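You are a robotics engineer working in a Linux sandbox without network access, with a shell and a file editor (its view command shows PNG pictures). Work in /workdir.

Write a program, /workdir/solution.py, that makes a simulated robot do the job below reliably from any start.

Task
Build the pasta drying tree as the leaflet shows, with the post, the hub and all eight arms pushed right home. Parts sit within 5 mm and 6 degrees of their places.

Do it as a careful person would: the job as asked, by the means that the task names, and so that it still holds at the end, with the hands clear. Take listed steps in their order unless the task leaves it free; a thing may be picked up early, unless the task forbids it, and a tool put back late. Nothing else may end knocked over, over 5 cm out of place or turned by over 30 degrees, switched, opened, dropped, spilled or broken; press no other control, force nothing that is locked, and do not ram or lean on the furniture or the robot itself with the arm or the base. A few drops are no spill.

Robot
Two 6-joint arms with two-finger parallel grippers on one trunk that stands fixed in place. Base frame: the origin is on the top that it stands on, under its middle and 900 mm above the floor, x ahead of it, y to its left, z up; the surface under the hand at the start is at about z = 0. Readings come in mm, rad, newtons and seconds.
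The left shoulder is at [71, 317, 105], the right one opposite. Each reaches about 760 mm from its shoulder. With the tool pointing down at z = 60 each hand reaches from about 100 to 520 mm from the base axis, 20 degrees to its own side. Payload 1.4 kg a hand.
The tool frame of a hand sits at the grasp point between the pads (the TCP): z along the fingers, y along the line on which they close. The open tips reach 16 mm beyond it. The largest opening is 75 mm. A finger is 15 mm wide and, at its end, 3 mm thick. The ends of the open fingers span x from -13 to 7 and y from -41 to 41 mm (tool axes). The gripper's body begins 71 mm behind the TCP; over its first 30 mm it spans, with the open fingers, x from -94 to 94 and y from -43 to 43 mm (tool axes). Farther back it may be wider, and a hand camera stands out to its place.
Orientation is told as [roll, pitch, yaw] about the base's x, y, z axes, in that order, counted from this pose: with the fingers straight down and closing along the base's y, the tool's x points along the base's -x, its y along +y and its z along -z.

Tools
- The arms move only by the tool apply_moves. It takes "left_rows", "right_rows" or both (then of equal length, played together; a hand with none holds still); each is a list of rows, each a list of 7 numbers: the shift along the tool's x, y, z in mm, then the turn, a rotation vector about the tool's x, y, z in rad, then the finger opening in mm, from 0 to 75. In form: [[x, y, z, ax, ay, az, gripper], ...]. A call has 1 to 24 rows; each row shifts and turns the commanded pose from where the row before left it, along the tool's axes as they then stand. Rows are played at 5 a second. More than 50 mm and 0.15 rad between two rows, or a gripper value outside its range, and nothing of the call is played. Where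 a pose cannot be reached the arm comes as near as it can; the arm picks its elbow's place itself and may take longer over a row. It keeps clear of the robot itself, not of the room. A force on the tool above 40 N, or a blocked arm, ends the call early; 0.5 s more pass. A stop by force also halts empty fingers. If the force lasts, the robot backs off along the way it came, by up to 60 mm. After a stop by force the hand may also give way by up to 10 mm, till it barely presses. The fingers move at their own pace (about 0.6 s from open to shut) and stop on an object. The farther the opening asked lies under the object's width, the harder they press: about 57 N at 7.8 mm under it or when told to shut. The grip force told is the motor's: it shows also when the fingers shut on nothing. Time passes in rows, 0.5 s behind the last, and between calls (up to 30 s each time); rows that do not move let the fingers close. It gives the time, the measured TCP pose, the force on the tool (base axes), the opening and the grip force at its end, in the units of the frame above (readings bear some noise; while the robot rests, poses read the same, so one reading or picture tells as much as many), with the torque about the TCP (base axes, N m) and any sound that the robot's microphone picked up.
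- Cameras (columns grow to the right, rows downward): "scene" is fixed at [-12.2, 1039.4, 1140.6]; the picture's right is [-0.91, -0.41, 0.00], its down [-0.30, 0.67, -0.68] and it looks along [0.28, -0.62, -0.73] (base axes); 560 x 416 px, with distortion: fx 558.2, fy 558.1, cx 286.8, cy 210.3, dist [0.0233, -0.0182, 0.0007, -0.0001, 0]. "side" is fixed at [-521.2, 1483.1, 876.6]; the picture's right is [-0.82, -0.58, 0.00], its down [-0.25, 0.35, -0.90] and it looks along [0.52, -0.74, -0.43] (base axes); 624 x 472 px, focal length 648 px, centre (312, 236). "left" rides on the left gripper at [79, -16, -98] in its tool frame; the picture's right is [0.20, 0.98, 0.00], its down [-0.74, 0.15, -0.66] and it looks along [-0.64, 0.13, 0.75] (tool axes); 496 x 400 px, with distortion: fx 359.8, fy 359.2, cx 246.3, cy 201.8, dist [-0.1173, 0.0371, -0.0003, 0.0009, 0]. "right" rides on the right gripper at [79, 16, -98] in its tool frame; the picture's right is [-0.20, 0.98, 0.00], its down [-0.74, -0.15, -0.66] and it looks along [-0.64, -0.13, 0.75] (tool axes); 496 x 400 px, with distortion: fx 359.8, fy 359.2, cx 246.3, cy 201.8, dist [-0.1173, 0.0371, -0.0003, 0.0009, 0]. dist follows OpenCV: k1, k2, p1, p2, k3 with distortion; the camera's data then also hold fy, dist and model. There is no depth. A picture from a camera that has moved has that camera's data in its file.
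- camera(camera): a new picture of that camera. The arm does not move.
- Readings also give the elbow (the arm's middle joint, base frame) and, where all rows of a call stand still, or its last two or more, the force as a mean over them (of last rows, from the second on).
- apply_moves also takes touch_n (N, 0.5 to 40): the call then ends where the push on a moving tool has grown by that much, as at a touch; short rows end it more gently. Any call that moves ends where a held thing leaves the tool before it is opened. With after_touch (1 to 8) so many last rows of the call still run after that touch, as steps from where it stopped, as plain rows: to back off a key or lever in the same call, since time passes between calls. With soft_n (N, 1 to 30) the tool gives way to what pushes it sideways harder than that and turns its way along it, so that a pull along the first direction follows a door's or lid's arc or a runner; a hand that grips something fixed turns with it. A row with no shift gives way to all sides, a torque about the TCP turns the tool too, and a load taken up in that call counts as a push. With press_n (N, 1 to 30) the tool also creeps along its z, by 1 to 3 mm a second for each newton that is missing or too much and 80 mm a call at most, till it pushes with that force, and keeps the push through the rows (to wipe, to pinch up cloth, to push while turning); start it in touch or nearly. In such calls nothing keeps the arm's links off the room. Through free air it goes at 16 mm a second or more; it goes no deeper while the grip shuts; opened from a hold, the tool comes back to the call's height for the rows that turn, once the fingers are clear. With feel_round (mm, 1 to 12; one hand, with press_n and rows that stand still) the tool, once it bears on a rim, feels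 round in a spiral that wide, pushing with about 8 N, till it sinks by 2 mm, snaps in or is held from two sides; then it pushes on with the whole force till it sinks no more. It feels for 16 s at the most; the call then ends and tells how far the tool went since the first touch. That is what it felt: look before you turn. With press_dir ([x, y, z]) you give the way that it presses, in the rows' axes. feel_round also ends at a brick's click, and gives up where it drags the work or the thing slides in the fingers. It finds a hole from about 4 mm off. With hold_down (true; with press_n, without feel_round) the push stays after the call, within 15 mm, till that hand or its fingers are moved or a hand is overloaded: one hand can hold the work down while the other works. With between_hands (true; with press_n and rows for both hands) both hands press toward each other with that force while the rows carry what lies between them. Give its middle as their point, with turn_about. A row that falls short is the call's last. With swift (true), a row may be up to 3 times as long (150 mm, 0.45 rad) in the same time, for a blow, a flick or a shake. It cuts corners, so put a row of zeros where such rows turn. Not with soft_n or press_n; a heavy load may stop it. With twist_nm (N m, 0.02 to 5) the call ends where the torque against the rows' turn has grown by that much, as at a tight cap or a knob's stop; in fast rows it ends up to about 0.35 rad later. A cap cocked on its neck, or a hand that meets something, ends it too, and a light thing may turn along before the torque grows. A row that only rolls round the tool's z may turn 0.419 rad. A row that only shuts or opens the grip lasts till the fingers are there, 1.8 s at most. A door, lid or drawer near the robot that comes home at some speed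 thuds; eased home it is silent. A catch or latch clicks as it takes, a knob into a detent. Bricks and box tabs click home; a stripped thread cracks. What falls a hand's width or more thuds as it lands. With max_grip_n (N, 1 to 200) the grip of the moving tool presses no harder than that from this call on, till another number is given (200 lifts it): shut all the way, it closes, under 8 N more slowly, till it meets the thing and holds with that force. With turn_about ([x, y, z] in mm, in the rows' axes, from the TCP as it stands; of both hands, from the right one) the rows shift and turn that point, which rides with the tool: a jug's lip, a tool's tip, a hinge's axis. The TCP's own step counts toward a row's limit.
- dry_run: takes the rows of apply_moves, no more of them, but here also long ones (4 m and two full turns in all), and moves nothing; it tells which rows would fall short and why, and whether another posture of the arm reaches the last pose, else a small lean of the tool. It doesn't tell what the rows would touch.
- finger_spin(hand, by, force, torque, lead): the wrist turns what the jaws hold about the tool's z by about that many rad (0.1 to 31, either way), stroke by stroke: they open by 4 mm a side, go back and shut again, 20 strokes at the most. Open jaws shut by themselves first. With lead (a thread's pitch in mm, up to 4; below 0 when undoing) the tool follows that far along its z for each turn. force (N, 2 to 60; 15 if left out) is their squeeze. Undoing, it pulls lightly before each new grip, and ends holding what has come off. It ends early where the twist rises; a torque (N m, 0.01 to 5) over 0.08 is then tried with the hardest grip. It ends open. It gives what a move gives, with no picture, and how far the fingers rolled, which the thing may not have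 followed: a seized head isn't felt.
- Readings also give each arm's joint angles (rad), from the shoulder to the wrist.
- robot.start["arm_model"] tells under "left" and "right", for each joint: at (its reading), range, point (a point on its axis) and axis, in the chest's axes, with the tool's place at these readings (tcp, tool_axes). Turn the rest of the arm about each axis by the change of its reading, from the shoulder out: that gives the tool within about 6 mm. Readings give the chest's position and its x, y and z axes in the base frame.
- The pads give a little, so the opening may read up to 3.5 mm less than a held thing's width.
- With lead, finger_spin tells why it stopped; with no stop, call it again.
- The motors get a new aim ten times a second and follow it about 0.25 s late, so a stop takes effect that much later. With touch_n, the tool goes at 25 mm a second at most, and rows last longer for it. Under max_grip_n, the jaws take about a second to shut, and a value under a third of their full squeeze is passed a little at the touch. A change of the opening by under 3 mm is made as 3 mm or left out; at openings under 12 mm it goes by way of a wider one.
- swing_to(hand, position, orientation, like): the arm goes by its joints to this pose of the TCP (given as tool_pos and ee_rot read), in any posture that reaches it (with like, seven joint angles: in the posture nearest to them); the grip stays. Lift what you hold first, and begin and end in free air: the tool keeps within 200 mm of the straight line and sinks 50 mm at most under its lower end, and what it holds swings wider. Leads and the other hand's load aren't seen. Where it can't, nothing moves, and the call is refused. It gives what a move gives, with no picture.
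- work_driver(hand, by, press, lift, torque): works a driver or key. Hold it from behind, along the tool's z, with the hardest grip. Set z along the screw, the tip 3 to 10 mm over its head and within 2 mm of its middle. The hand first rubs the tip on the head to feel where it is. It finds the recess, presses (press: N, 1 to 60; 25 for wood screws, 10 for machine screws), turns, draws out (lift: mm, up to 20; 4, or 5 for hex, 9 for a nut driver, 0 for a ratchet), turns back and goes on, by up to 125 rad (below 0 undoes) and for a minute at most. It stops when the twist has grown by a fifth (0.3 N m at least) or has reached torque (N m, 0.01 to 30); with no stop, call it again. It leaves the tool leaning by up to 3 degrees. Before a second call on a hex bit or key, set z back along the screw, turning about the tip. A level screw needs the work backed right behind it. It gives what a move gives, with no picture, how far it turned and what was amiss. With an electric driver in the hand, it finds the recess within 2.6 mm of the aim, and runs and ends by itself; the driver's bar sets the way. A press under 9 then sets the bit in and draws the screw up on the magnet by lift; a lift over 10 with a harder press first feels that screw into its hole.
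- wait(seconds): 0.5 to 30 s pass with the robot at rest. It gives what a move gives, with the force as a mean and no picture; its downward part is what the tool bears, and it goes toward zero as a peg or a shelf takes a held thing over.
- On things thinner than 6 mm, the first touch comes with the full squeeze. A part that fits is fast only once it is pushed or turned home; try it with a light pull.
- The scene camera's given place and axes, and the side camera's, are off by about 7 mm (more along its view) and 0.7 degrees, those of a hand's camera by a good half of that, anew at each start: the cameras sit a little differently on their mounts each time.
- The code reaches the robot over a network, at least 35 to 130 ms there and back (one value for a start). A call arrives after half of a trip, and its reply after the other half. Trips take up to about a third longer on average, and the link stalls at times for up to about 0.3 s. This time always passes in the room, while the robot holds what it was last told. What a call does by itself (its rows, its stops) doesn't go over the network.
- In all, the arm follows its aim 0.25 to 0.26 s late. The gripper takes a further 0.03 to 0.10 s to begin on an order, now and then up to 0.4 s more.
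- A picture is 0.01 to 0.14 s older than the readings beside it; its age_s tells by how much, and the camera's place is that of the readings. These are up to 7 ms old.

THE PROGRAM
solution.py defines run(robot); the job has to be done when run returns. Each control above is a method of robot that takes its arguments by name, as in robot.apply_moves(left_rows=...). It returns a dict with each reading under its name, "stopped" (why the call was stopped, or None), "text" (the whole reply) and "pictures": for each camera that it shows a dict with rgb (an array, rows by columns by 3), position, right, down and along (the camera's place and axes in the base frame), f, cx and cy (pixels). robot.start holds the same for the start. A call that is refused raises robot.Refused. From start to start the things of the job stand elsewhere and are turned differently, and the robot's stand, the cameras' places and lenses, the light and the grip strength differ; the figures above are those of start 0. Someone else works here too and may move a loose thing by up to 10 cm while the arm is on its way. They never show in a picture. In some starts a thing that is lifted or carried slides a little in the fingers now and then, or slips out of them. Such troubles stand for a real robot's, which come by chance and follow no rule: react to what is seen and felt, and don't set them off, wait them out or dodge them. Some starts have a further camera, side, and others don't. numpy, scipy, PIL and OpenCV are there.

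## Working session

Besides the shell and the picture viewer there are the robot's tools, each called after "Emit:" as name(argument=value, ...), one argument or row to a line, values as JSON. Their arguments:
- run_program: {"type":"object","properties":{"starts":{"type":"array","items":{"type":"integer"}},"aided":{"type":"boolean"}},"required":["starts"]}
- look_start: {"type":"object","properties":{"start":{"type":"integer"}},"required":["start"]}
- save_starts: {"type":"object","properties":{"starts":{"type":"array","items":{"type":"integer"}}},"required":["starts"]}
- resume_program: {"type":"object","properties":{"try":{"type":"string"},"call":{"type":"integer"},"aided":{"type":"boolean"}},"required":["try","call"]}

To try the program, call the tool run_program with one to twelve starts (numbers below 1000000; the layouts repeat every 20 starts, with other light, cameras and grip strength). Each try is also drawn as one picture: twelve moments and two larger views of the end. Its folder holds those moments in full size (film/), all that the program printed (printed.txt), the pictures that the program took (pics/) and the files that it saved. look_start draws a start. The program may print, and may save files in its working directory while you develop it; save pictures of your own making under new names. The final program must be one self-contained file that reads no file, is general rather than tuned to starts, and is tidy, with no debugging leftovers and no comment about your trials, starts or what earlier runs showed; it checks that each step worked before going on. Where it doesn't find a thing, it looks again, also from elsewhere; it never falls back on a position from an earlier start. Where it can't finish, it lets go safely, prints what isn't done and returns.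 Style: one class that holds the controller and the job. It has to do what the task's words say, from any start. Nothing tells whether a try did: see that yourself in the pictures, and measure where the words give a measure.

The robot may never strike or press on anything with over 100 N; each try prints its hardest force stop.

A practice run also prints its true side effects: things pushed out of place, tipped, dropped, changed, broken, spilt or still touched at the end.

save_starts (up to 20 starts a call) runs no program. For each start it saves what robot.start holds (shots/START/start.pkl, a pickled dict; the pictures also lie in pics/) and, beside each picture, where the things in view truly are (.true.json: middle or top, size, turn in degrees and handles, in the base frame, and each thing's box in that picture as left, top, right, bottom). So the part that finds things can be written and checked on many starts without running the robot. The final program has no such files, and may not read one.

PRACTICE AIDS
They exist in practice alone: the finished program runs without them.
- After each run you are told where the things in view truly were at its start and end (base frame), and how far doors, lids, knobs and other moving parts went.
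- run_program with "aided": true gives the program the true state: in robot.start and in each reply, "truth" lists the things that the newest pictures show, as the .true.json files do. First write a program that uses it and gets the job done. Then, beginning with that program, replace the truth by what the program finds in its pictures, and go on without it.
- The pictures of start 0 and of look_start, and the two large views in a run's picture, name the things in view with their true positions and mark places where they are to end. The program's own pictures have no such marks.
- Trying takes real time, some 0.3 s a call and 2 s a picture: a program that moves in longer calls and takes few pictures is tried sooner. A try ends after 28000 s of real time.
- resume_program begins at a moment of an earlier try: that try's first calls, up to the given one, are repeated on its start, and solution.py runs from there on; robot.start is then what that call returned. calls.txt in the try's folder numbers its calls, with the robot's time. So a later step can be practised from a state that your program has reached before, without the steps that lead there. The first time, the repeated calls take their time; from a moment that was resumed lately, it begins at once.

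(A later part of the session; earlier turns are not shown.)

```bash
cd /workdir; cat src/2_vis.py
```

```text
    # ---------------------------------------------------------------- vision

    @staticmethod
    def shot(arm, picture):
        image = picture['rgb'].astype(np.float32)
        return Rec(arm=arm, image=image, holes=True, size=np.array(image.shape[1::-1]), f=picture['f'],
                   focal=np.array([picture['f'], picture.get('fy', picture['f'])]),
                   centre=np.array([picture['cx'], picture['cy']]),
                   dist=picture.get('dist', np.zeros(5)))

    @staticmethod
    def pixels(shot, points):
        """Pixels of points in the camera's frame."""
        x, y = np.moveaxis(points[..., :2] / np.maximum(points[..., 2:], 1), -1, 0)
        k1, k2, p1, p2, k3 = shot.dist
        r = np.minimum(x * x + y * y, 1.5)
        gain = 1 + r * (k1 + r * (k2 + r * k3))
        return shot.centre + shot.focal * np.stack([x * gain + 2 * p1 * x * y + p2 * (r + 2 * x * x),
                                                    y * gain + 2 * p2 * x * y + p1 * (r + 2 * y * y)], -1)

    @staticmethod
    def colours(shot, pixels):
        u, v = np.moveaxis(pixels.astype(np.float32), -1, 0)
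        return cv2.remap(shot.image, u.copy(), v.copy(), cv2.INTER_LINEAR, borderMode=cv2.BORDER_REPLICATE)

    @staticmethod
    def likeness(kind, colours):
        """A measure that is higher on that kind of surface than around it."""
        red, green, blue = np.moveaxis(colours, -1, 0)
        if kind == 'wood':
            return 3 * (red - (green + blue) / 2) / (red + green + blue + 60)
        if kind == 'red':
            return 3 * (red - green) / (red + green + blue + 60)
        return -0.5 * np.log(colours.max(-1) + 30)

    @staticmethod
    def finger_solids(width):
        """Three convex pieces for each finger, and the gripper's body."""
        solids = [np.array([[x, side * (width / 2 + y), z] for x0, x1, y0, y1, z in FINGER[k:k + 2]
                            for x, y in ((x0, y0), (x1, y0), (x1, y1), (x0, (y0 + y1) / 2 - 1.4))])
                  for side in (-1, 1) for k in range(3)]
        return solids + [np.vstack([square(1, z) * [54, 66, 1] - 40 * X for z in (-66, -90)])]

    @staticmethod
    def hull(points):
        """The outline of a convex solid in the camera's frame, as far as it is in front."""
        front, back = points[points[:, 2] >= 15], points[points[:, 2] < 15]
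        if len(front) < 3:
            return None
        if len(back):
            a, b = (side[::1 + len(side) // 40] for side in (front, back))
            ways = b[:, None] - a
            front = np.vstack([front, *(a + ways * (15 - a[:, 2:]) / ways[..., 2:])])
        flat = (1000 * front[:, :2] / front[:, 2:]).astype(np.float32)
        return front[cv2.convexHull(flat, returnPoints=False)[:, 0]]

    @staticmethod
    def beyond(outline, points):
        """How far (rad) points are seen outside an outline."""
        sides = unit(np.cross(np.roll(outline, -1, 0), outline))
        return (unit(points) @ sides.T).max(1)

    @staticmethod
    def trace(outline, step):
        """Points along an outline, evenly spaced as seen, and the outline's direction there."""
        ahead = np.roll(outline, -1, 0)
        lengths = norm(unit(ahead) - unit(outline), axis=1)
        ends = np.cumsum(lengths)
        at = np.arange(step / 2, ends[-1], step)
        k = np.searchsorted(ends, at)
        t = 1 - (ends[k] - at) / lengths[k]
        a, b = norm(outline[k], axis=1), norm(ahead[k], axis=1)
        t = t * a / (t * a + (1 - t) * b)
        return outline[k] + t[:, None] * (ahead - outline)[k], unit(ahead - outline)[k]

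    def outlines(self, shot):
        """Outlines of the own fingers and of all parts and their holes, in the camera's frame."""
        arm = shot.arm
        view, found = inv(self.eye(arm)), []
        for k, solid in enumerate(self.finger_solids(arm.width)):
            kind = 'finger' if k in (0, 1, 3, 4) else 'mask'
            found.append((arm, kind, self.hull(carry(inv(self.mount(arm)), solid))))
        for part in self.known():
            T = view @ self.where(part)
            for kind, solid in KIT[part.kind].solids:
                behind = kind == 'red' and inv(T)[2, 3] < HOLE_LEVEL
                found.append((part, 'mask' if behind else kind, self.hull(carry(T, solid))))
            for face, rim in KIT[part.kind].holes:
                face = T @ face
                if shot.holes and face[2, 3] > 40 and unit(face[:3, 3]) @ face[:3, 2] < -0.4:
                    found.append((part, 'hole', self.hull(carry(face, rim))))
        return [Rec(owner=owner, kind=kind, line=line) for owner, kind, line in found
                if line is not None and len(line) > 2]

    @staticmethod
    def screened(eye, points, balls):
        """Which points are hidden from the eye by spheres."""
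        points, centres = points - eye, balls[:, :3] - eye
        ahead = unit(points) @ centres.T
        along = np.clip(ahead, 0, norm(points, axis=1)[:, None])
        return ((centres ** 2).sum(1) + along ** 2 - 2 * along * ahead < (balls[:, 3] + 1) ** 2).any(1)

    def in_view(self, shot, points):
        """Which points lie in the picture and not behind a robot arm."""
        pixels = self.pixels(shot, points)
        seen = (points[:, 2] > 20) & (pixels > 4).all(1) & (pixels < shot.size - 5).all(1)
        arm, other = shot.arm, self.other(shot.arm)
        balls = np.vstack(self.balls(arm, arm.q)[:2] + self.balls(other, other.q, other.width))
        seen[seen] = ~self.screened(0, points[seen], carry_balls(inv(self.eye(arm)), balls))
        return seen

    def edges(self, shot, things):
        """Visible edge points of these things, each with how the state shifts it in the picture
        (flow) and across its edge (J)."""
        arm, outlines = shot.arm, self.outlines(shot)
        eye, eye_motion, edges = self.eye(arm), self.motion(arm), []
        eye_motion[:, arm.slots[MOUNT]] = screw(eye)
        for shape in outlines:
            if shape.kind == 'mask' or shape.owner not in things:
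                continue
            points, ways = self.trace(shape.line, (2.5 if shape.kind == 'hole' else 4) / shot.f)
            seen = self.in_view(shot, points)
            for other in outlines:
                if other is not shape and seen.any() and self.may_hide(other, shape):
                    margin = 5 if other.owner is arm and shape.owner is not arm else 2.5
                    seen[seen] = self.beyond(other.line, points[seen]) > margin / shot.f
            if not seen.any():
                continue
            points, ways = points[seen], ways[seen]
            pixels = self.pixels(shot, points)
            slopes = np.stack([(self.pixels(shot, points + 0.01 * a) - pixels) / 0.01 for a in (X, Y, Z)], -1)
            normals = unit(np.einsum('nij,nj->ni', slopes, ways))[:, ::-1] * [1, -1]
            push, levers = slopes @ eye[:3, :3].T, carry(eye, points)[:, None]
            flow = np.dstack([push, np.cross(levers, push)]) @ (self.motion(shape.owner) - eye_motion)
            J, bias = np.einsum('ni,nij->nj', normals, flow), shape.kind in ('wood', 'red')
            J[:, arm.slots[BIAS]] = bias
            noise = np.hypot(0.3, (0.4 if shape.kind == 'hole' else 0.12) * shot.f / points[:, 2])
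            edges.append(Rec(owner=shape.owner, kind=shape.kind, normals=normals, flow=flow, J=J,
                             noise=noise, pixels=pixels + normals * bias * arm.errors[BIAS]))
        return edges

    @staticmethod
    def may_hide(other, shape):
        """Whether an edge is of no use where it overlaps this other outline."""
        if other.kind == 'hole':
            return False
        if shape.kind == 'finger':
            return other.owner is shape.owner
        if shape.kind in ('hole', 'red'):
            under = other.owner.kind == 'foot' or other.owner.kind == 'post' and shape.owner.parent
            return other.owner is not shape.owner and not under
        return True

    def profiles(self, shot, edge, reach):
        """Colours across an edge at half-pixel steps, and how like an edge each step is."""
        steps = np.arange(-2 * reach - 5, 2 * reach + 6) / 2
        across = edge.pixels[:, None] + steps[:, None] * edge.normals[:, None]
        aside = (edge.normals[:, ::-1] * [1, -1])[:, None]
        colours = sum(self.colours(shot, across + k * aside) for k in (-1, 0, 1)) / 3
        like = self.likeness(edge.kind, colours)
        return colours, like[:, 3:-7] - like[:, 7:-3]

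    def locate_edge(self, shot, edge, reach):
        """Sets how far out each point's edge is in the picture, and whether there is one."""
        colours, response = self.profiles(shot, edge, reach)
        steps = np.arange(-2 * reach, 2 * reach + 1) / 2
        best = (response * np.exp(-0.5 * (steps / reach) ** 2)).argmax(1)
        rows = np.arange(len(best))
        window = colours[rows[:, None], best[:, None] + np.arange(11)]
        inner, outer = window[:, :2].mean(1), window[:, -2:].mean(1)
        change = inner - outer
        share = np.einsum('nkc,nc->nk', window[:, 2:-2] - outer[:, None], change)
        share /= (change ** 2).sum(1)[:, None] + 1e-6
        edge.offset = steps[best] - 1.75 + 0.5 * share.clip(-0.1, 1.1).sum(1)
        found = (response[rows, best] > 0.09) & (norm(change, axis=1) > 22)
        edge.found = found & (sum(np.roll(found, k) for k in range(-3, 4)) >= 6)
        edge.wooden = (self.likeness('wood', colours[:, [0, -1]]) > 0.16).all(1)
        middle = colours[:, 2 * reach + 1:2 * reach + 10]
        edge.pale = np.where(edge.found, (edge.offset < 0) & (outer.sum(1) > inner.sum(1)),
                             norm(middle[:, 4:] - middle[:, :-4], axis=-1).max(1) > 22)

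    def lock_on(self, shot, edges):
        """The likeliest change of state that lays uncertain edges on those of the picture.
        It is sought by random draws, on the picture blurred less and less."""
        J, flow, pixels, normals = gather(edges, 'J', 'flow', 'pixels', 'normals')
        values, vectors = np.linalg.eigh(self.cov)
        root = vectors * np.sqrt(values.clip(0))
        ways = root @ np.linalg.svd(J @ root, full_matrices=False)[2][:8].T
        spread, mean, scatter = norm(J @ ways, axis=1).max(), np.zeros(ways.shape[1]), 1.4
        if spread < 2:
            return np.zeros(self.size)
        kinds, layer = np.unique([edge.kind for edge in edges for _ in edge.J], return_inverse=True)
        few = slice(None, None, 1 + len(J) // 400)
        moves, pixels, normals, layer = (a[few] for a in (flow @ ways, pixels, normals, layer))
        likes = [self.likeness(kind, shot.image) for kind in kinds]
        for blur in np.geomspace(max(spread / 2.5, 1.5), 1.2, int(3 + np.log2(spread))):
            down, right = np.gradient([cv2.GaussianBlur(like, (0, 0), blur) for like in likes], axis=(1, 2))
            draws = mean + np.dot(self.rng.normal(size=(1500, len(mean))), scatter)
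            draws[0] = mean
            u, v = np.rint(pixels + np.tensordot(draws, moves, (1, 2))).clip(0, shot.size - 1).astype(int).T
            at = layer[:, None], v, u
            response = -2.5 * blur * (right[at] * normals[:, :1] + down[at] * normals[:, 1:])
            score = few.step * response.clip(0, 0.25).sum(0) - 0.15 * (draws ** 2).sum(1)
            elite = draws[np.argsort(-score)[:30]]
            mean, scatter = elite[0], np.linalg.cholesky(np.cov(elite.T) + 1e-4 * np.eye(len(mean))).T
        return ways @ mean

    def align(self, shot, things, search):
        """Moves the state until the things' edges match. Gives the edges, the new covariance
        and the surprise: the square of how many spreads the state had to move."""
        total, cov, surprise = np.zeros(self.size), self.cov, 0
        edges = self.edges(shot, things)
        if search and edges:
            total = self.lock_on(shot, edges)
            self.nudge(total)
        for reach in (9, 6, 4, 3, 3):
            edges = self.edges(shot, things)
            if not edges:
                break
            for edge in edges:
                self.locate_edge(shot, edge, reach)
            J, offset, noise = gather(edges, 'J', 'offset', 'noise')
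            trust = np.concatenate([edge.found / (3 + edge.found.sum() / 25) for edge in edges])
            member = np.repeat(np.eye(len(edges)), [len(edge.J) for edge in edges], 0)
            # Each outline may also seem too fat or thin as a whole, the post's most: its faces glare.
            fatness = np.array([1.2 if edge.owner is self.post else 0.33 for edge in edges])
            step = np.zeros(self.size)
            for width in np.geomspace(reach / 2, max(0.7, reach / 6), 3):
                weight = trust / (noise * (1 + ((offset - J @ step) / np.hypot(width, noise)) ** 2)) ** 2
                shared = member * weight[:, None]
                gain = J.T * weight - (J.T @ shared / (shared.sum(0) + fatness ** -2)) @ shared.T
                info = gain @ J
                cov = np.linalg.solve(np.eye(self.size) + self.cov @ info, self.cov)
                step = cov @ (gain @ offset + info @ total) - total
            self.nudge(step)
            total += step
            surprise = total @ gain @ (offset - J @ step)
        return edges, (cov + cov.T) / 2, surprise

    def snapshot(self):
        return self.cov.copy(), [arm.errors for arm in self.arms], [part.T for part in self.parts]

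    def restore(self, snapshot):
        self.cov = snapshot[0].copy()
        for arm, errors in zip(self.arms, snapshot[1]):
            arm.errors = errors
        for part, T in zip(self.parts, snapshot[2]):
            part.T = T

    def fit(self, shot, things, search=True, strict=False):
        """Updates the filter from a picture. Gives the things that it confirms and refutes."""
        before, things, refuted = self.snapshot(), list(things), []
        while True:
            edges, cov, shot.surprise = self.align(shot, things, search)
            support = np.array([self.support(thing, edges, strict) for thing in things])
            bad = support < (0.8 if strict else 0.55)
            if not bad.any() and shot.surprise < 80:
                self.cov = cov
                if shot.surprise > 30:  # the arm is less well known than was thought
                    self.cov[shot.arm.slots, shot.arm.slots] += 0.01 * ARM_ERRORS ** 2
                return [thing for thing, share in zip(things, support) if share > 0], refuted
            if not bad.any() or (support > 0.8).sum() < 2:  # the fit as a whole is in doubt
                bad = np.arange(len(things)) == np.nan_to_num(support, nan=2).argmin()
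            refuted += [thing for thing, out in zip(things, bad) if out]
            things = [thing for thing in things if thing not in refuted]
            self.restore(before)

    @staticmethod
    def support(thing, edges, strict):
        """The share of a thing's outline that is there, leaving out wood seen against wood or
        paled by glare. A bar's sides fit anywhere along it, so its ends count apart."""
        hits, counts = np.zeros(2), np.zeros(2)
        for edge in (edge for edge in edges if edge.owner is thing):
            hit = edge.found & (abs(edge.offset) < 0.8 + edge.noise)
            counted = hit | ~(edge.wooden | edge.pale & (not strict)) & (edge.kind == 'wood')
            end = abs(edge.J[:, thing.slots[2]]) > 0.25 if thing.kind in ('post', 'rod') else hit
            hits += hit.sum(), (edge.found & (abs(edge.offset) < 2.5) & end).sum()
            counts += counted.sum(), (counted & end).sum()
        if counts[0] < (30 if strict else 12):
            return np.nan
        if hits[1] < 2 and (strict or counts[1] > 5):
            return 0
        return hits[0] / counts[0]

    def best_pose(self, shot, part, poses):
        """Of poses with the same outline, takes the one whose holes the picture shows best."""
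        scores = []
        for part.T in poses:
            rims = [self.profiles(shot, edge, 2)[1].max(1).clip(0, 0.25)
                    for edge in self.edges(shot, [part]) if edge.kind == 'hole']
            scores.append(np.concatenate(rims + [np.zeros(10)]).mean())
        part.T = poses[np.argmax(scores)]
        return max(scores) - min(scores)

    def top_view(self, shot, level, kind):
        """The picture laid flat at a height, 2 mm a cell: +1 on that kind of surface, -1 on
        its ground, 0 where it is hidden or shows a known part. Also gives the place of cell (0, 0)."""
        grid = np.stack(np.broadcast_arrays(np.arange(40, 700, 2.0), np.arange(-560, 900, 2.0)[:, None],
                                            level), -1)
        points = carry(inv(self.eye(shot.arm)), grid)
        coarse = points[1::3, 1::3]
        free = self.in_view(shot, coarse.reshape(-1, 3)).reshape(coarse.shape[:2])
        free = np.pad(np.kron(free, np.ones((3, 3), bool)), (0, 2))[:len(grid), :grid.shape[1]]
        for shape in self.outlines(shot):
            if shape.kind != 'hole':
                free[free] = self.beyond(shape.line, points[free]) > 3 / shot.f
        colours = self.colours(shot, self.pixels(shot, points))
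        like = self.likeness(kind, colours)
        if kind == 'wood':
            green = -self.likeness('red', colours)
            flat = free * (np.clip(10 * like - 0.5, 0, 1) - np.clip(15 * green - 0.6, 0, 1))
        else:
            flat = free * np.clip(10 * like - 5.5, -1, 1)
        x, y, w, h = cv2.boundingRect(free.astype(np.uint8))
        return flat[y:y + max(h, 1), x:x + max(w, 1)].astype(np.float32), grid[y, x]

    def spot_round(self, shot, level, kind, radius):
        """The best guess, if any, for the middle of a disc at this height."""
        flat, corner = self.top_view(shot, level, kind)
        r = 2 * np.hypot(*np.mgrid[-60:61, -60:61]) / radius
        core, rim = (cv2.filter2D(flat, -1, mask / mask.sum(), borderType=cv2.BORDER_CONSTANT)
                     for mask in (r < 0.9, (r > 1.1) & (r < 1.1 + 16 / radius)))
        score = (core - rim) * (core > 0.55) * (rim < -0.35)
        row, column = np.unravel_index(score.argmax(), score.shape)
        return [corner + [2 * column, 2 * row, 0]] if score.max() > 0 else []

    def spot_bars(self, shot, level, length, width):
        """Guesses for the poses of bars that lie at this height, best first."""
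        flat, corner = self.top_view(shot, level, 'wood')
        size, middle = int(np.hypot(*flat.shape)) + 60, (np.array(flat.shape[::-1]) - 1) / 2
        guesses = []
        for yaw in np.arange(0, pi, radians(2.5)):
            back = 1.0 * spin(Z, yaw)[:2, :3]
            back[:, 2] = middle - back[:, :2].sum(1) * size / 2
            turned = cv2.warpAffine(flat, back, (size, size), flags=cv2.INTER_LINEAR | cv2.WARP_INVERSE_MAP)
            strip, tip = cv2.blur(turned, (length // 4 * 2 - 1, 3)), cv2.blur(turned, (5, 3))
            aside, ahead = int(0.4 * width + 2), length // 4 + 3
            flanks = -np.maximum(np.roll(strip, aside, 0), np.roll(strip, -aside, 0))
            ends = sum(np.roll(tip, k * (ahead - 7), 1) - np.roll(tip, k * ahead, 1) for k in (-1, 1))
            score = (np.minimum(strip, flanks) + 0.1 * ends) * (ends > 1) * (flanks > 0.3) * (strip > 0.45)
            for row, column in np.argwhere((score > 0) & (score == cv2.dilate(score, np.ones((15, 41))))):
                centre = corner + np.r_[2 * back @ [column, row, 1], 0]
                guesses.append((score[row, column], shift(centre) @ spin(Z, yaw) @ spin(Y, pi / 2)))
        best = []
        for _, T in sorted(guesses, key=lambda guess: -guess[0]):
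            if all(norm(carry(inv(other), [T[:3, 3]])[0] / [99, 20, length / 2]) > 1 for other in best):
                best.append(T)
        return best

    def discover(self, shot):
        """Searches a picture for the parts whose place isn't known."""
        for kind in KIT:
            missing = [part for part in self.parts if part.kind == kind and part.T is None]
            if not missing:
                continue
            if kind == 'foot':
                guesses = [shift(p - 20 * Z) for p in self.spot_round(shot, BOARD + 20, 'wood', 80)]
            elif kind == 'hub':
                guesses = [shift(p - KNOB_LEVEL * Z)
                           for p in self.spot_round(shot, BOARD + KNOB_LEVEL, 'red', 15)]
            else:
                guesses = self.spot_bars(shot, BOARD + 12, *((260, 24) if kind == 'post' else (170, 12)))
            for T in guesses:
                if missing and self.adopt(shot, missing[0], T):
                    missing.pop(0)

    def adopt(self, shot, part, T):
        """Tries a guess for a part that lies loose, and keeps it if the picture bears it out."""
        before = self.snapshot()
        height, tilt = (0.5, 0.15) if part.kind == 'foot' else (6, 2)
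        self.put(part, None, T, 0, 0)
        self.loosen(part, [25, 25, height], [tilt, tilt, 8], about=pose(T[:3, :3].T))
        shot.holes = False
        good = part in self.fit(shot, [part], search=False, strict=True)[0]
        shot.holes = True
        if good and part.kind in ('foot', 'hub'):
            period = pi / 2 if part.kind == 'foot' else pi / 4
            good = self.best_pose(shot, part, part.T @ spin(Z, np.arange(-8, 8) / 16 * period)) > 0.03
            good = good and part in self.fit(shot, [part], search=False)[0]
        if not good:
            self.restore(before)
        return good

    def root(self, part):
        """The lowest part of those that are joined with this one."""
        return self.root(part.parent) if part.parent in self.parts else part

    def family(self, root):
        return [part for part in self.known() if self.root(part) is root]

    def shake(self, part, mm):
        """Allows for a part having slid in the fingers, on the board or in its seat."""
        if part.parent in self.arms:
            scale, frame = ([1, 0.05, 1], [0.15, 1.2, 0.15]), inv(part.T)
        elif part.parent is None:
            scale, frame = ([1, 1, 0.02], [0.02, 0.02, 0.5]), pose(self.where(part)[:3, :3].T)
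        else:
            scale, frame = ([0.05, 0.05, 1], [0.25, 0.25, 0.4]), shift(KIT[part.kind].lead * Z)
        self.loosen(part, *mm * np.array(scale), frame)

    def forget(self, part):
        part.last, part.T, part.parent, part.absent = self.where(part)[:3, 3], None, None, 0

    def snap(self, arm):
        return self.shot(arm, self.robot.camera(camera=arm.name)['pictures'][arm.name])

    def refit(self, shot, root, refuted, seen):
        """Seeks refuted parts close by, with those they are joined to. Gives the parts it confirms."""
        family, before = self.family(root), self.snapshot()
        sizes = (5, 12) if root.parent or len(family) > 1 else (6,)
        if len(family) > 1 and not any(part in seen for part in family):
            sizes += (45,)  # the whole tree may have been moved
        for mm in sizes:
            for part in family:
                self.shake(part, mm if part is root else min(mm, 12) / (1 if part in refuted and mm < 45 else 5))
            found = self.fit(shot, family)[0]
            if any(part in found for part in refuted) and (mm < 45 or len(found) > 1):
                return found
            self.restore(before)
        return []

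    def look(self, arm):
        """Takes a picture, updates all that it shows, and gives the parts that it confirms.
        A part that isn't where it was is sought close by; a loose one is else forgotten."""
        shot, before, eye = self.snap(arm), self.snapshot(), self.eye(arm)
        # From afar one rod in a rack is easily taken for the next.
        things = [part for part in self.known() if part.kind != 'rod' or part.parent
                  or norm((self.where(part) - eye)[:3, 3]) < 450]
        seen, refuted = self.fit(shot, things)
        if len(refuted) > 1:  # more likely the camera is off than that all these have moved
            after = self.snapshot()
            self.restore(before)
            self.cov[arm.slots[DRIFT], arm.slots[DRIFT]] += radians(0.6) ** 2
            found, missed = self.fit(shot, things)
            if len(found) > len(seen):
                seen, refuted = found, missed
            else:
                self.restore(after)
        for root in [part for part in self.parts if part in map(self.root, refuted)]:
            seen += self.refit(shot, root, refuted, seen)
        for part in self.known():
            part.absent = 0 if part in seen else part.absent + (part in refuted)
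            wanted = self.job and part is self.job.part
            if part.absent > (not wanted) and part.parent is None and self.family(part) == [part]:
                self.forget(part)
        missing = [part for part in self.parts if part.T is None]
        self.discover(shot)
        return seen + [part for part in missing if part.T is not None]
```

```bash
cd /workdir; cat src/3_move.py
```

```text
    # ---------------------------------------------------------------- planning

    @staticmethod
    def hand_balls(arm, width):
        side = -1 if arm.name == 'left' else 1
        balls = [beads([-44, 0, -180], [-44, 0, -110], 31), [[86, 17 * side, -106, 17]],
                 beads([-10, 3 * side, -118], [70, 15 * side, -108], 8)]
        balls += [beads([-78, y, -86], [-8, y, -86], 19) for y in (-27, 0, 27)]
        carriage = max(13, 31 - width / 2)  # a shut finger's carriage stands out on the far side
        finger = np.vstack([[[0, 1.5, 11, 5.5], [1, 2.5, 2, 6], [-11, 2, 2, 5.5], [-1, 4, -10, 8],
                             [-20, 3, -10, 7], [-4, 7, -24, 11], [-29, 5, -24, 10]],
                            beads([-46, 9, -43], [-6, 11, -43], 13),
                            beads([-72, carriage, -63], [-6, carriage, -60], 15)])
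        return np.vstack(balls + [(finger + [0, width / 2, 0, 0]) * [1, s, 1, 1] for s in (-1, 1)])

    def balls(self, arm, q, width=None):
        """Spheres round the base, upper arm, forearm, wrist and hand. The hand is as it is now,
        with what it holds, or else empty and open by this width."""
        frames = self.frames(arm, q)
        hand = self.hand_balls(arm, arm.width if width is None else width)
        if arm.held and width is None:
            hand = np.vstack([hand, carry_balls(arm.held.T, KIT[arm.held.kind].balls)])
        return [carry_balls(T, balls) for T, balls in zip(frames[:4] + frames[6:], arm.balls + [hand])]

    @staticmethod
    def between(balls, others):
        """Smallest gap between two sets of spheres."""
        a, b = balls[..., :3], others[..., :3]
        squares = (a * a).sum(-1)[..., None] + (b * b).sum(-1)[..., None, :] - 2 * a @ b.swapaxes(-1, -2)
        return (np.sqrt(squares.clip(0)) - balls[..., 3:] - others[..., None, :, 3]).min((-1, -2))

    def part_gap(self, balls, ignore=()):
        """Smallest gap between spheres and the parts that no hand holds."""
        gap = np.full(balls.shape[:-2], 99.0)
        for part in self.known():
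            if part not in ignore and part.parent not in self.arms:
                x, y, z = np.moveaxis(carry(inv(self.where(part)), balls[..., :3]), -1, 0)
                for radius, z0, z1 in KIT[part.kind].hull:
                    out, over = np.hypot(x, y) - radius, np.maximum(z0 - z, z - z1)
                    apart = np.hypot(out.clip(0), over.clip(0)) + np.maximum(out, over).clip(None, 0)
                    gap = np.minimum(gap, (apart - balls[..., 3]).min(-1))
        return gap

    def room_gap(self, balls):
        """Smallest gap to the board, the robot's mast and mounting plates, the leaflet that leans
        back at the far side of the bench area and the clutter round that area."""
        x, y, z, radius = np.moveaxis(balls, -1, 0)
        (_, y0), (x1, y1) = self.bench
        sides = np.maximum.reduce([np.minimum(y - y0, y1 - y), z - 200, 180 - x])
        slope = np.minimum.reduce([0.85 * (x1 - x) + 0.52 * z, y - y0 - 150, y1 - 150 - y])
        front = np.maximum.reduce([x1 - x, z - 280, slope])
        mast = np.hypot((x - 20).clip(0), y) - 50
        x2, y2, _ = self.left.links[0][:3, 3]
        plates = np.maximum(abs(x - x2) - 40, 0.7 * (abs(abs(y) - y2) + z) - 105)
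        board = np.where(radius < 7.5, z + 10, z) - BOARD
        return (np.minimum.reduce([sides, front, mast, plates, board]) - radius).min(-1)

    def clearance(self, arm, q, ignore=(), width=None, alone=False, extra=()):
        """Smallest gap between the arm at q and anything else, extra spheres included."""
        base, upper, *outer = self.balls(arm, q, width=width)
        moving = np.concatenate(outer, -2)
        gaps = [self.room_gap(moving), self.part_gap(np.concatenate([upper, moving], -2), ignore),
                self.between(np.concatenate(outer[1:], -2), np.concatenate([base, upper], -2)) - 12]
        if len(extra):
            gaps.append(self.between(np.concatenate([upper, moving], -2), extra))
        if not alone:
            other = self.other(arm)
            gaps.append(self.between(moving, np.vstack(self.balls(other, other.q))) - 10)
        return np.minimum.reduce(gaps)

    def other(self, arm):
        return self.left if arm is self.right else self.right

    def margin(self, arm, tools, **options):
        """For rows of tool poses: the least slack or clearance."""
        q = self.aim(arm, tools.reshape(-1, *tools.shape[-3:]))
        room = self.slack(arm, q).min(-1)
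        near = np.flatnonzero(room > 0)
        for k in np.array_split(near, 1 + len(near) * q.shape[1] // 150) if len(near) else ():
            room[k] = np.minimum(room[k], self.clearance(arm, q[k], **options).min(-1))
        return room.reshape(tools.shape[:-3])

    def route(self, arm, goal):
        """Waypoints of a clear way to these joint angles, or None. It grows a random tree from
        either end, and asks for less room the longer it takes."""
        def clearance(q):
            return np.minimum.reduce([self.clearance(arm, q)]
                                     + [norm((q - bar) * LEVERS, axis=1) / 2 - 20 for bar in arm.barred])

        ends = np.array([arm.goal, goal])
        room, slack, wanted = clearance(ends), min(self.slack(arm, ends).min(), 6), 22

        def clear(a, b):
            q = np.linspace(a, b, int(norm((b - a) * LEVERS) / 14) + 2)
            away = norm((q[:, None] - ends) * LEVERS, axis=-1)
            return (self.slack(arm, q).min() > slack - 1e-6
                    and (clearance(q) > np.minimum((room - 2 + away / 12).min(1), wanted)).all())

        trees = [[[end]] for end in ends]
        path = list(ends) if clear(*ends) else None
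        for k in range(0 if path else 1500):
            wanted = max(22 - k / 40, 13)
            target = ends[0] + self.rng.random() * (goal - ends[0])
            target += self.rng.normal(size=6) * self.rng.uniform(0.1, 0.3 + k / 500)
            target = target.clip(arm.limits[0] + 0.07, arm.limits[1] - 0.07)
            grown, facing = (min(tree, key=lambda branch: norm((branch[-1] - target) * LEVERS))
                             for tree in (trees[k % 2], trees[1 - k % 2]))
            way = target - grown[-1]
            node = grown[-1] + way * min(1, self.rng.uniform(30, 220) / norm(way * LEVERS))
            if clear(grown[-1], node):
                trees[k % 2].append(grown + [node])
                if clear(node, facing[-1]):
                    path = (grown + [node] + facing[::-1])[::-1 if k % 2 else 1]
                    break
        if path is None:
            return None
        short = [0]
        while short[-1] < len(path) - 1:
            short.append(next(k for k in range(len(path) - 1, short[-1], -1)
                              if k == short[-1] + 1 or clear(path[short[-1]], path[k])))
        return np.array([path[k] for k in short[1:]])

    def viewpoints(self, arm, points, distance, dislike, extra):
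        """Joint angles from which the camera sees these points, best first: along a line of sight
        that the function dislike rates low."""
        point = np.mean(points, 0)
        heading = np.arctan2(*(point - arm.links[0][:3, 3])[1::-1])
        yaw, pitch, roll, column, row, far = self.rng.uniform(
            [-2.4, -0.6, -2.2, -0.3, -0.4, 0.8], [2.4, 2.0, 2.2, 0.3, 0.05, 1.6], (30000, 6)).T
        eyes = spin(Z, heading + yaw) @ spin(Y, -pitch) @ DOWN @ spin(Z, roll) @ self.mount(arm)
        rays = np.einsum('nij,nj->ni', eyes[:, :3, :3], unit(np.c_[column, row, np.ones(len(row))]))
        eyes[:, :3, 3] = point - distance * far[:, None] * rays
        q = self.aim(arm, eyes @ inv(self.mount(arm)))
        easy = (self.slack(arm, q) > 9) & (abs(q[:, 4]) < radians(67))
        q, eyes, rays, far = (a[easy] for a in (q, eyes, rays, far))
        seen = carry(inv(eyes), points).reshape(-1, 3)
        hidden = (abs(seen[:, :2]) > seen[:, 2:] * [0.66, 0.52]).any(1)
        for solid in self.finger_solids(arm.width):
            hidden |= self.beyond(self.hull(carry(inv(self.mount(arm)), solid)), seen) < 0.03
        hidden = hidden.reshape(len(q), len(points))
        cost = dislike(rays) + abs(far - 1) + norm((q - arm.q) * LEVERS, axis=1) / 3000
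        order, other = np.argsort(cost + 2 * hidden.mean(1)), self.other(arm)
        screens = np.vstack(self.balls(other, other.q, other.width))
        clear = []
        for k in range(0, len(order), 100):
            batch = order[k:k + 100]
            clear += list(batch[self.clearance(arm, q[batch], extra=extra) > 22])
            if len(clear) > 40:
                break
        for k in clear:
            hidden[k] |= self.screened(eyes[k, :3, 3], points, screens)
        return q[sorted(clear, key=lambda k: cost[k] + 2 * hidden[k].mean())]

    # ---------------------------------------------------------------- moving

    def play(self, arm, path):
        """Sends joint commands as rows. Where the robot would meet itself, it notes that instead."""
        for k in range(0, len(path), 24):
            tools = self.chain(arm, np.vstack([arm.sent, path[k:k + 24]]))[6]
            steps = untwist(inv(tools[:-1]) @ tools[1:])
            rows = {arm.name + '_rows': np.c_[steps, np.full(len(steps), arm.grip)].tolist()}
            short = abs(steps).max() > 1e-6 and re.search(r'short: row (\d+)', self.robot.dry_run(**rows)['text'])
            if short:
                arm.goal = arm.sent - arm.trim
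                arm.barred.append(path[k + int(short[1]) - 1])
                raise RuntimeError(f'the {arm.name} arm cannot go that way')
            reply = self.robot.apply_moves(**rows)
            arm.sent = path[k:k + 24][-1]
            self.note(reply)
            if reply['stopped'] or any('out of reach' in key for key in reply):
                arm.sent, arm.goal, arm.trim = arm.q, arm.q, np.zeros(6)
                raise RuntimeError(f"the move was stopped: {reply['stopped'] or 'out of reach'}")

    def follow(self, arm, waypoints, pace, rest=1):
        """Moves through joint waypoints at about pace mm a row."""
        arm.goal = waypoints[-1]
        nodes = np.vstack([arm.sent, np.clip(waypoints + arm.trim, *arm.limits + [[0.004], [-0.004]])])
        fine = np.vstack([nodes[:1]] + [np.linspace(a, b, 21)[1:] for a, b in zip(nodes, nodes[1:])])
        tools = self.chain(arm, fine)[6]
        steps = untwist(inv(tools[:-1]) @ tools[1:])
        length = np.cumsum(np.maximum(norm(steps[:, :3], axis=1), 230 * norm(steps[:, 3:], axis=1)) + 1e-6)
        count = int(length[-1] / pace) + 1
        at = np.r_[np.arange(1, count + 1) / count, np.ones(rest)] * length[-1]
        self.play(arm, np.array([np.interp(at, np.r_[0, length], column) for column in fine.T]).T)

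    def travel(self, arm, goal):
        """Tries ways to these joint angles till the robot accepts one, and tells whether it did."""
        arm.barred = []
        for tries in range(6):
            barred = any(norm((goal - bar) * LEVERS) < 20 for bar in arm.barred)
            waypoints = None if barred or self.slack(arm, goal) < 0 else self.route(arm, goal)
            if waypoints is None:
                break
            arm.trim = np.zeros(6)
            try:
                self.follow(arm, waypoints, 28, rest=2)
                return True
            except RuntimeError:
                if len(arm.barred) == tries:
                    raise
        return False

    def go(self, arm, *goals):
        """Goes to the first of these joint angles to which there is a clear way."""
        if not any(self.travel(arm, goal) for goal in goals):
            raise RuntimeError(f'there is no clear way for the {arm.name} arm')
        if arm.held:
            self.shake(arm.held, 1.5)

    def straight(self, arm, T):
        """Joint waypoints of the straight line to the tool pose T."""
        start = self.frames(arm, arm.goal)[6]
        q = self.aim(arm, start @ twist(np.linspace(0, 1, 9)[1:, None] * untwist(inv(start) @ T)))
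        if self.slack(arm, q).min() < 0:
            raise RuntimeError(f'the {arm.name} arm is at a joint limit')
        return q

    def slide(self, arm, T, pace=12.0):
        self.follow(arm, self.straight(arm, T), pace)

    def servo(self, arm, T, gain=0.6):
        """A short, slow move. Friction leaves the joints off their goals, so a share of the last
        miss is added to the commands."""
        arm.trim = arm.trim + gain * (arm.goal - arm.q)
        self.slide(arm, T, 4)

    def fingers(self, arm, opening):
        arm.grip = float(opening)
        self.play(arm, np.tile(arm.sent, (4, 1)))

    def view(self, arm, points, distance, dislike, extra=()):
        """Looks at some points from a good place. Gives the parts that the picture confirms."""
        if arm.grip < 70:
            self.fingers(arm, 75)
        goals = self.viewpoints(arm, np.asarray(points, float), distance, dislike, extra)
        if not len(goals):
            return []
        self.go(arm, *goals[:9:3])
        return self.look(arm)

    def park(self, arm):
        goal = radians([85 * np.sign(arm.links[0][1, 3]), -120, 105, 75, 0, 0])
        if norm(arm.goal - goal) > 0.01:
            self.go(arm, goal)
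```

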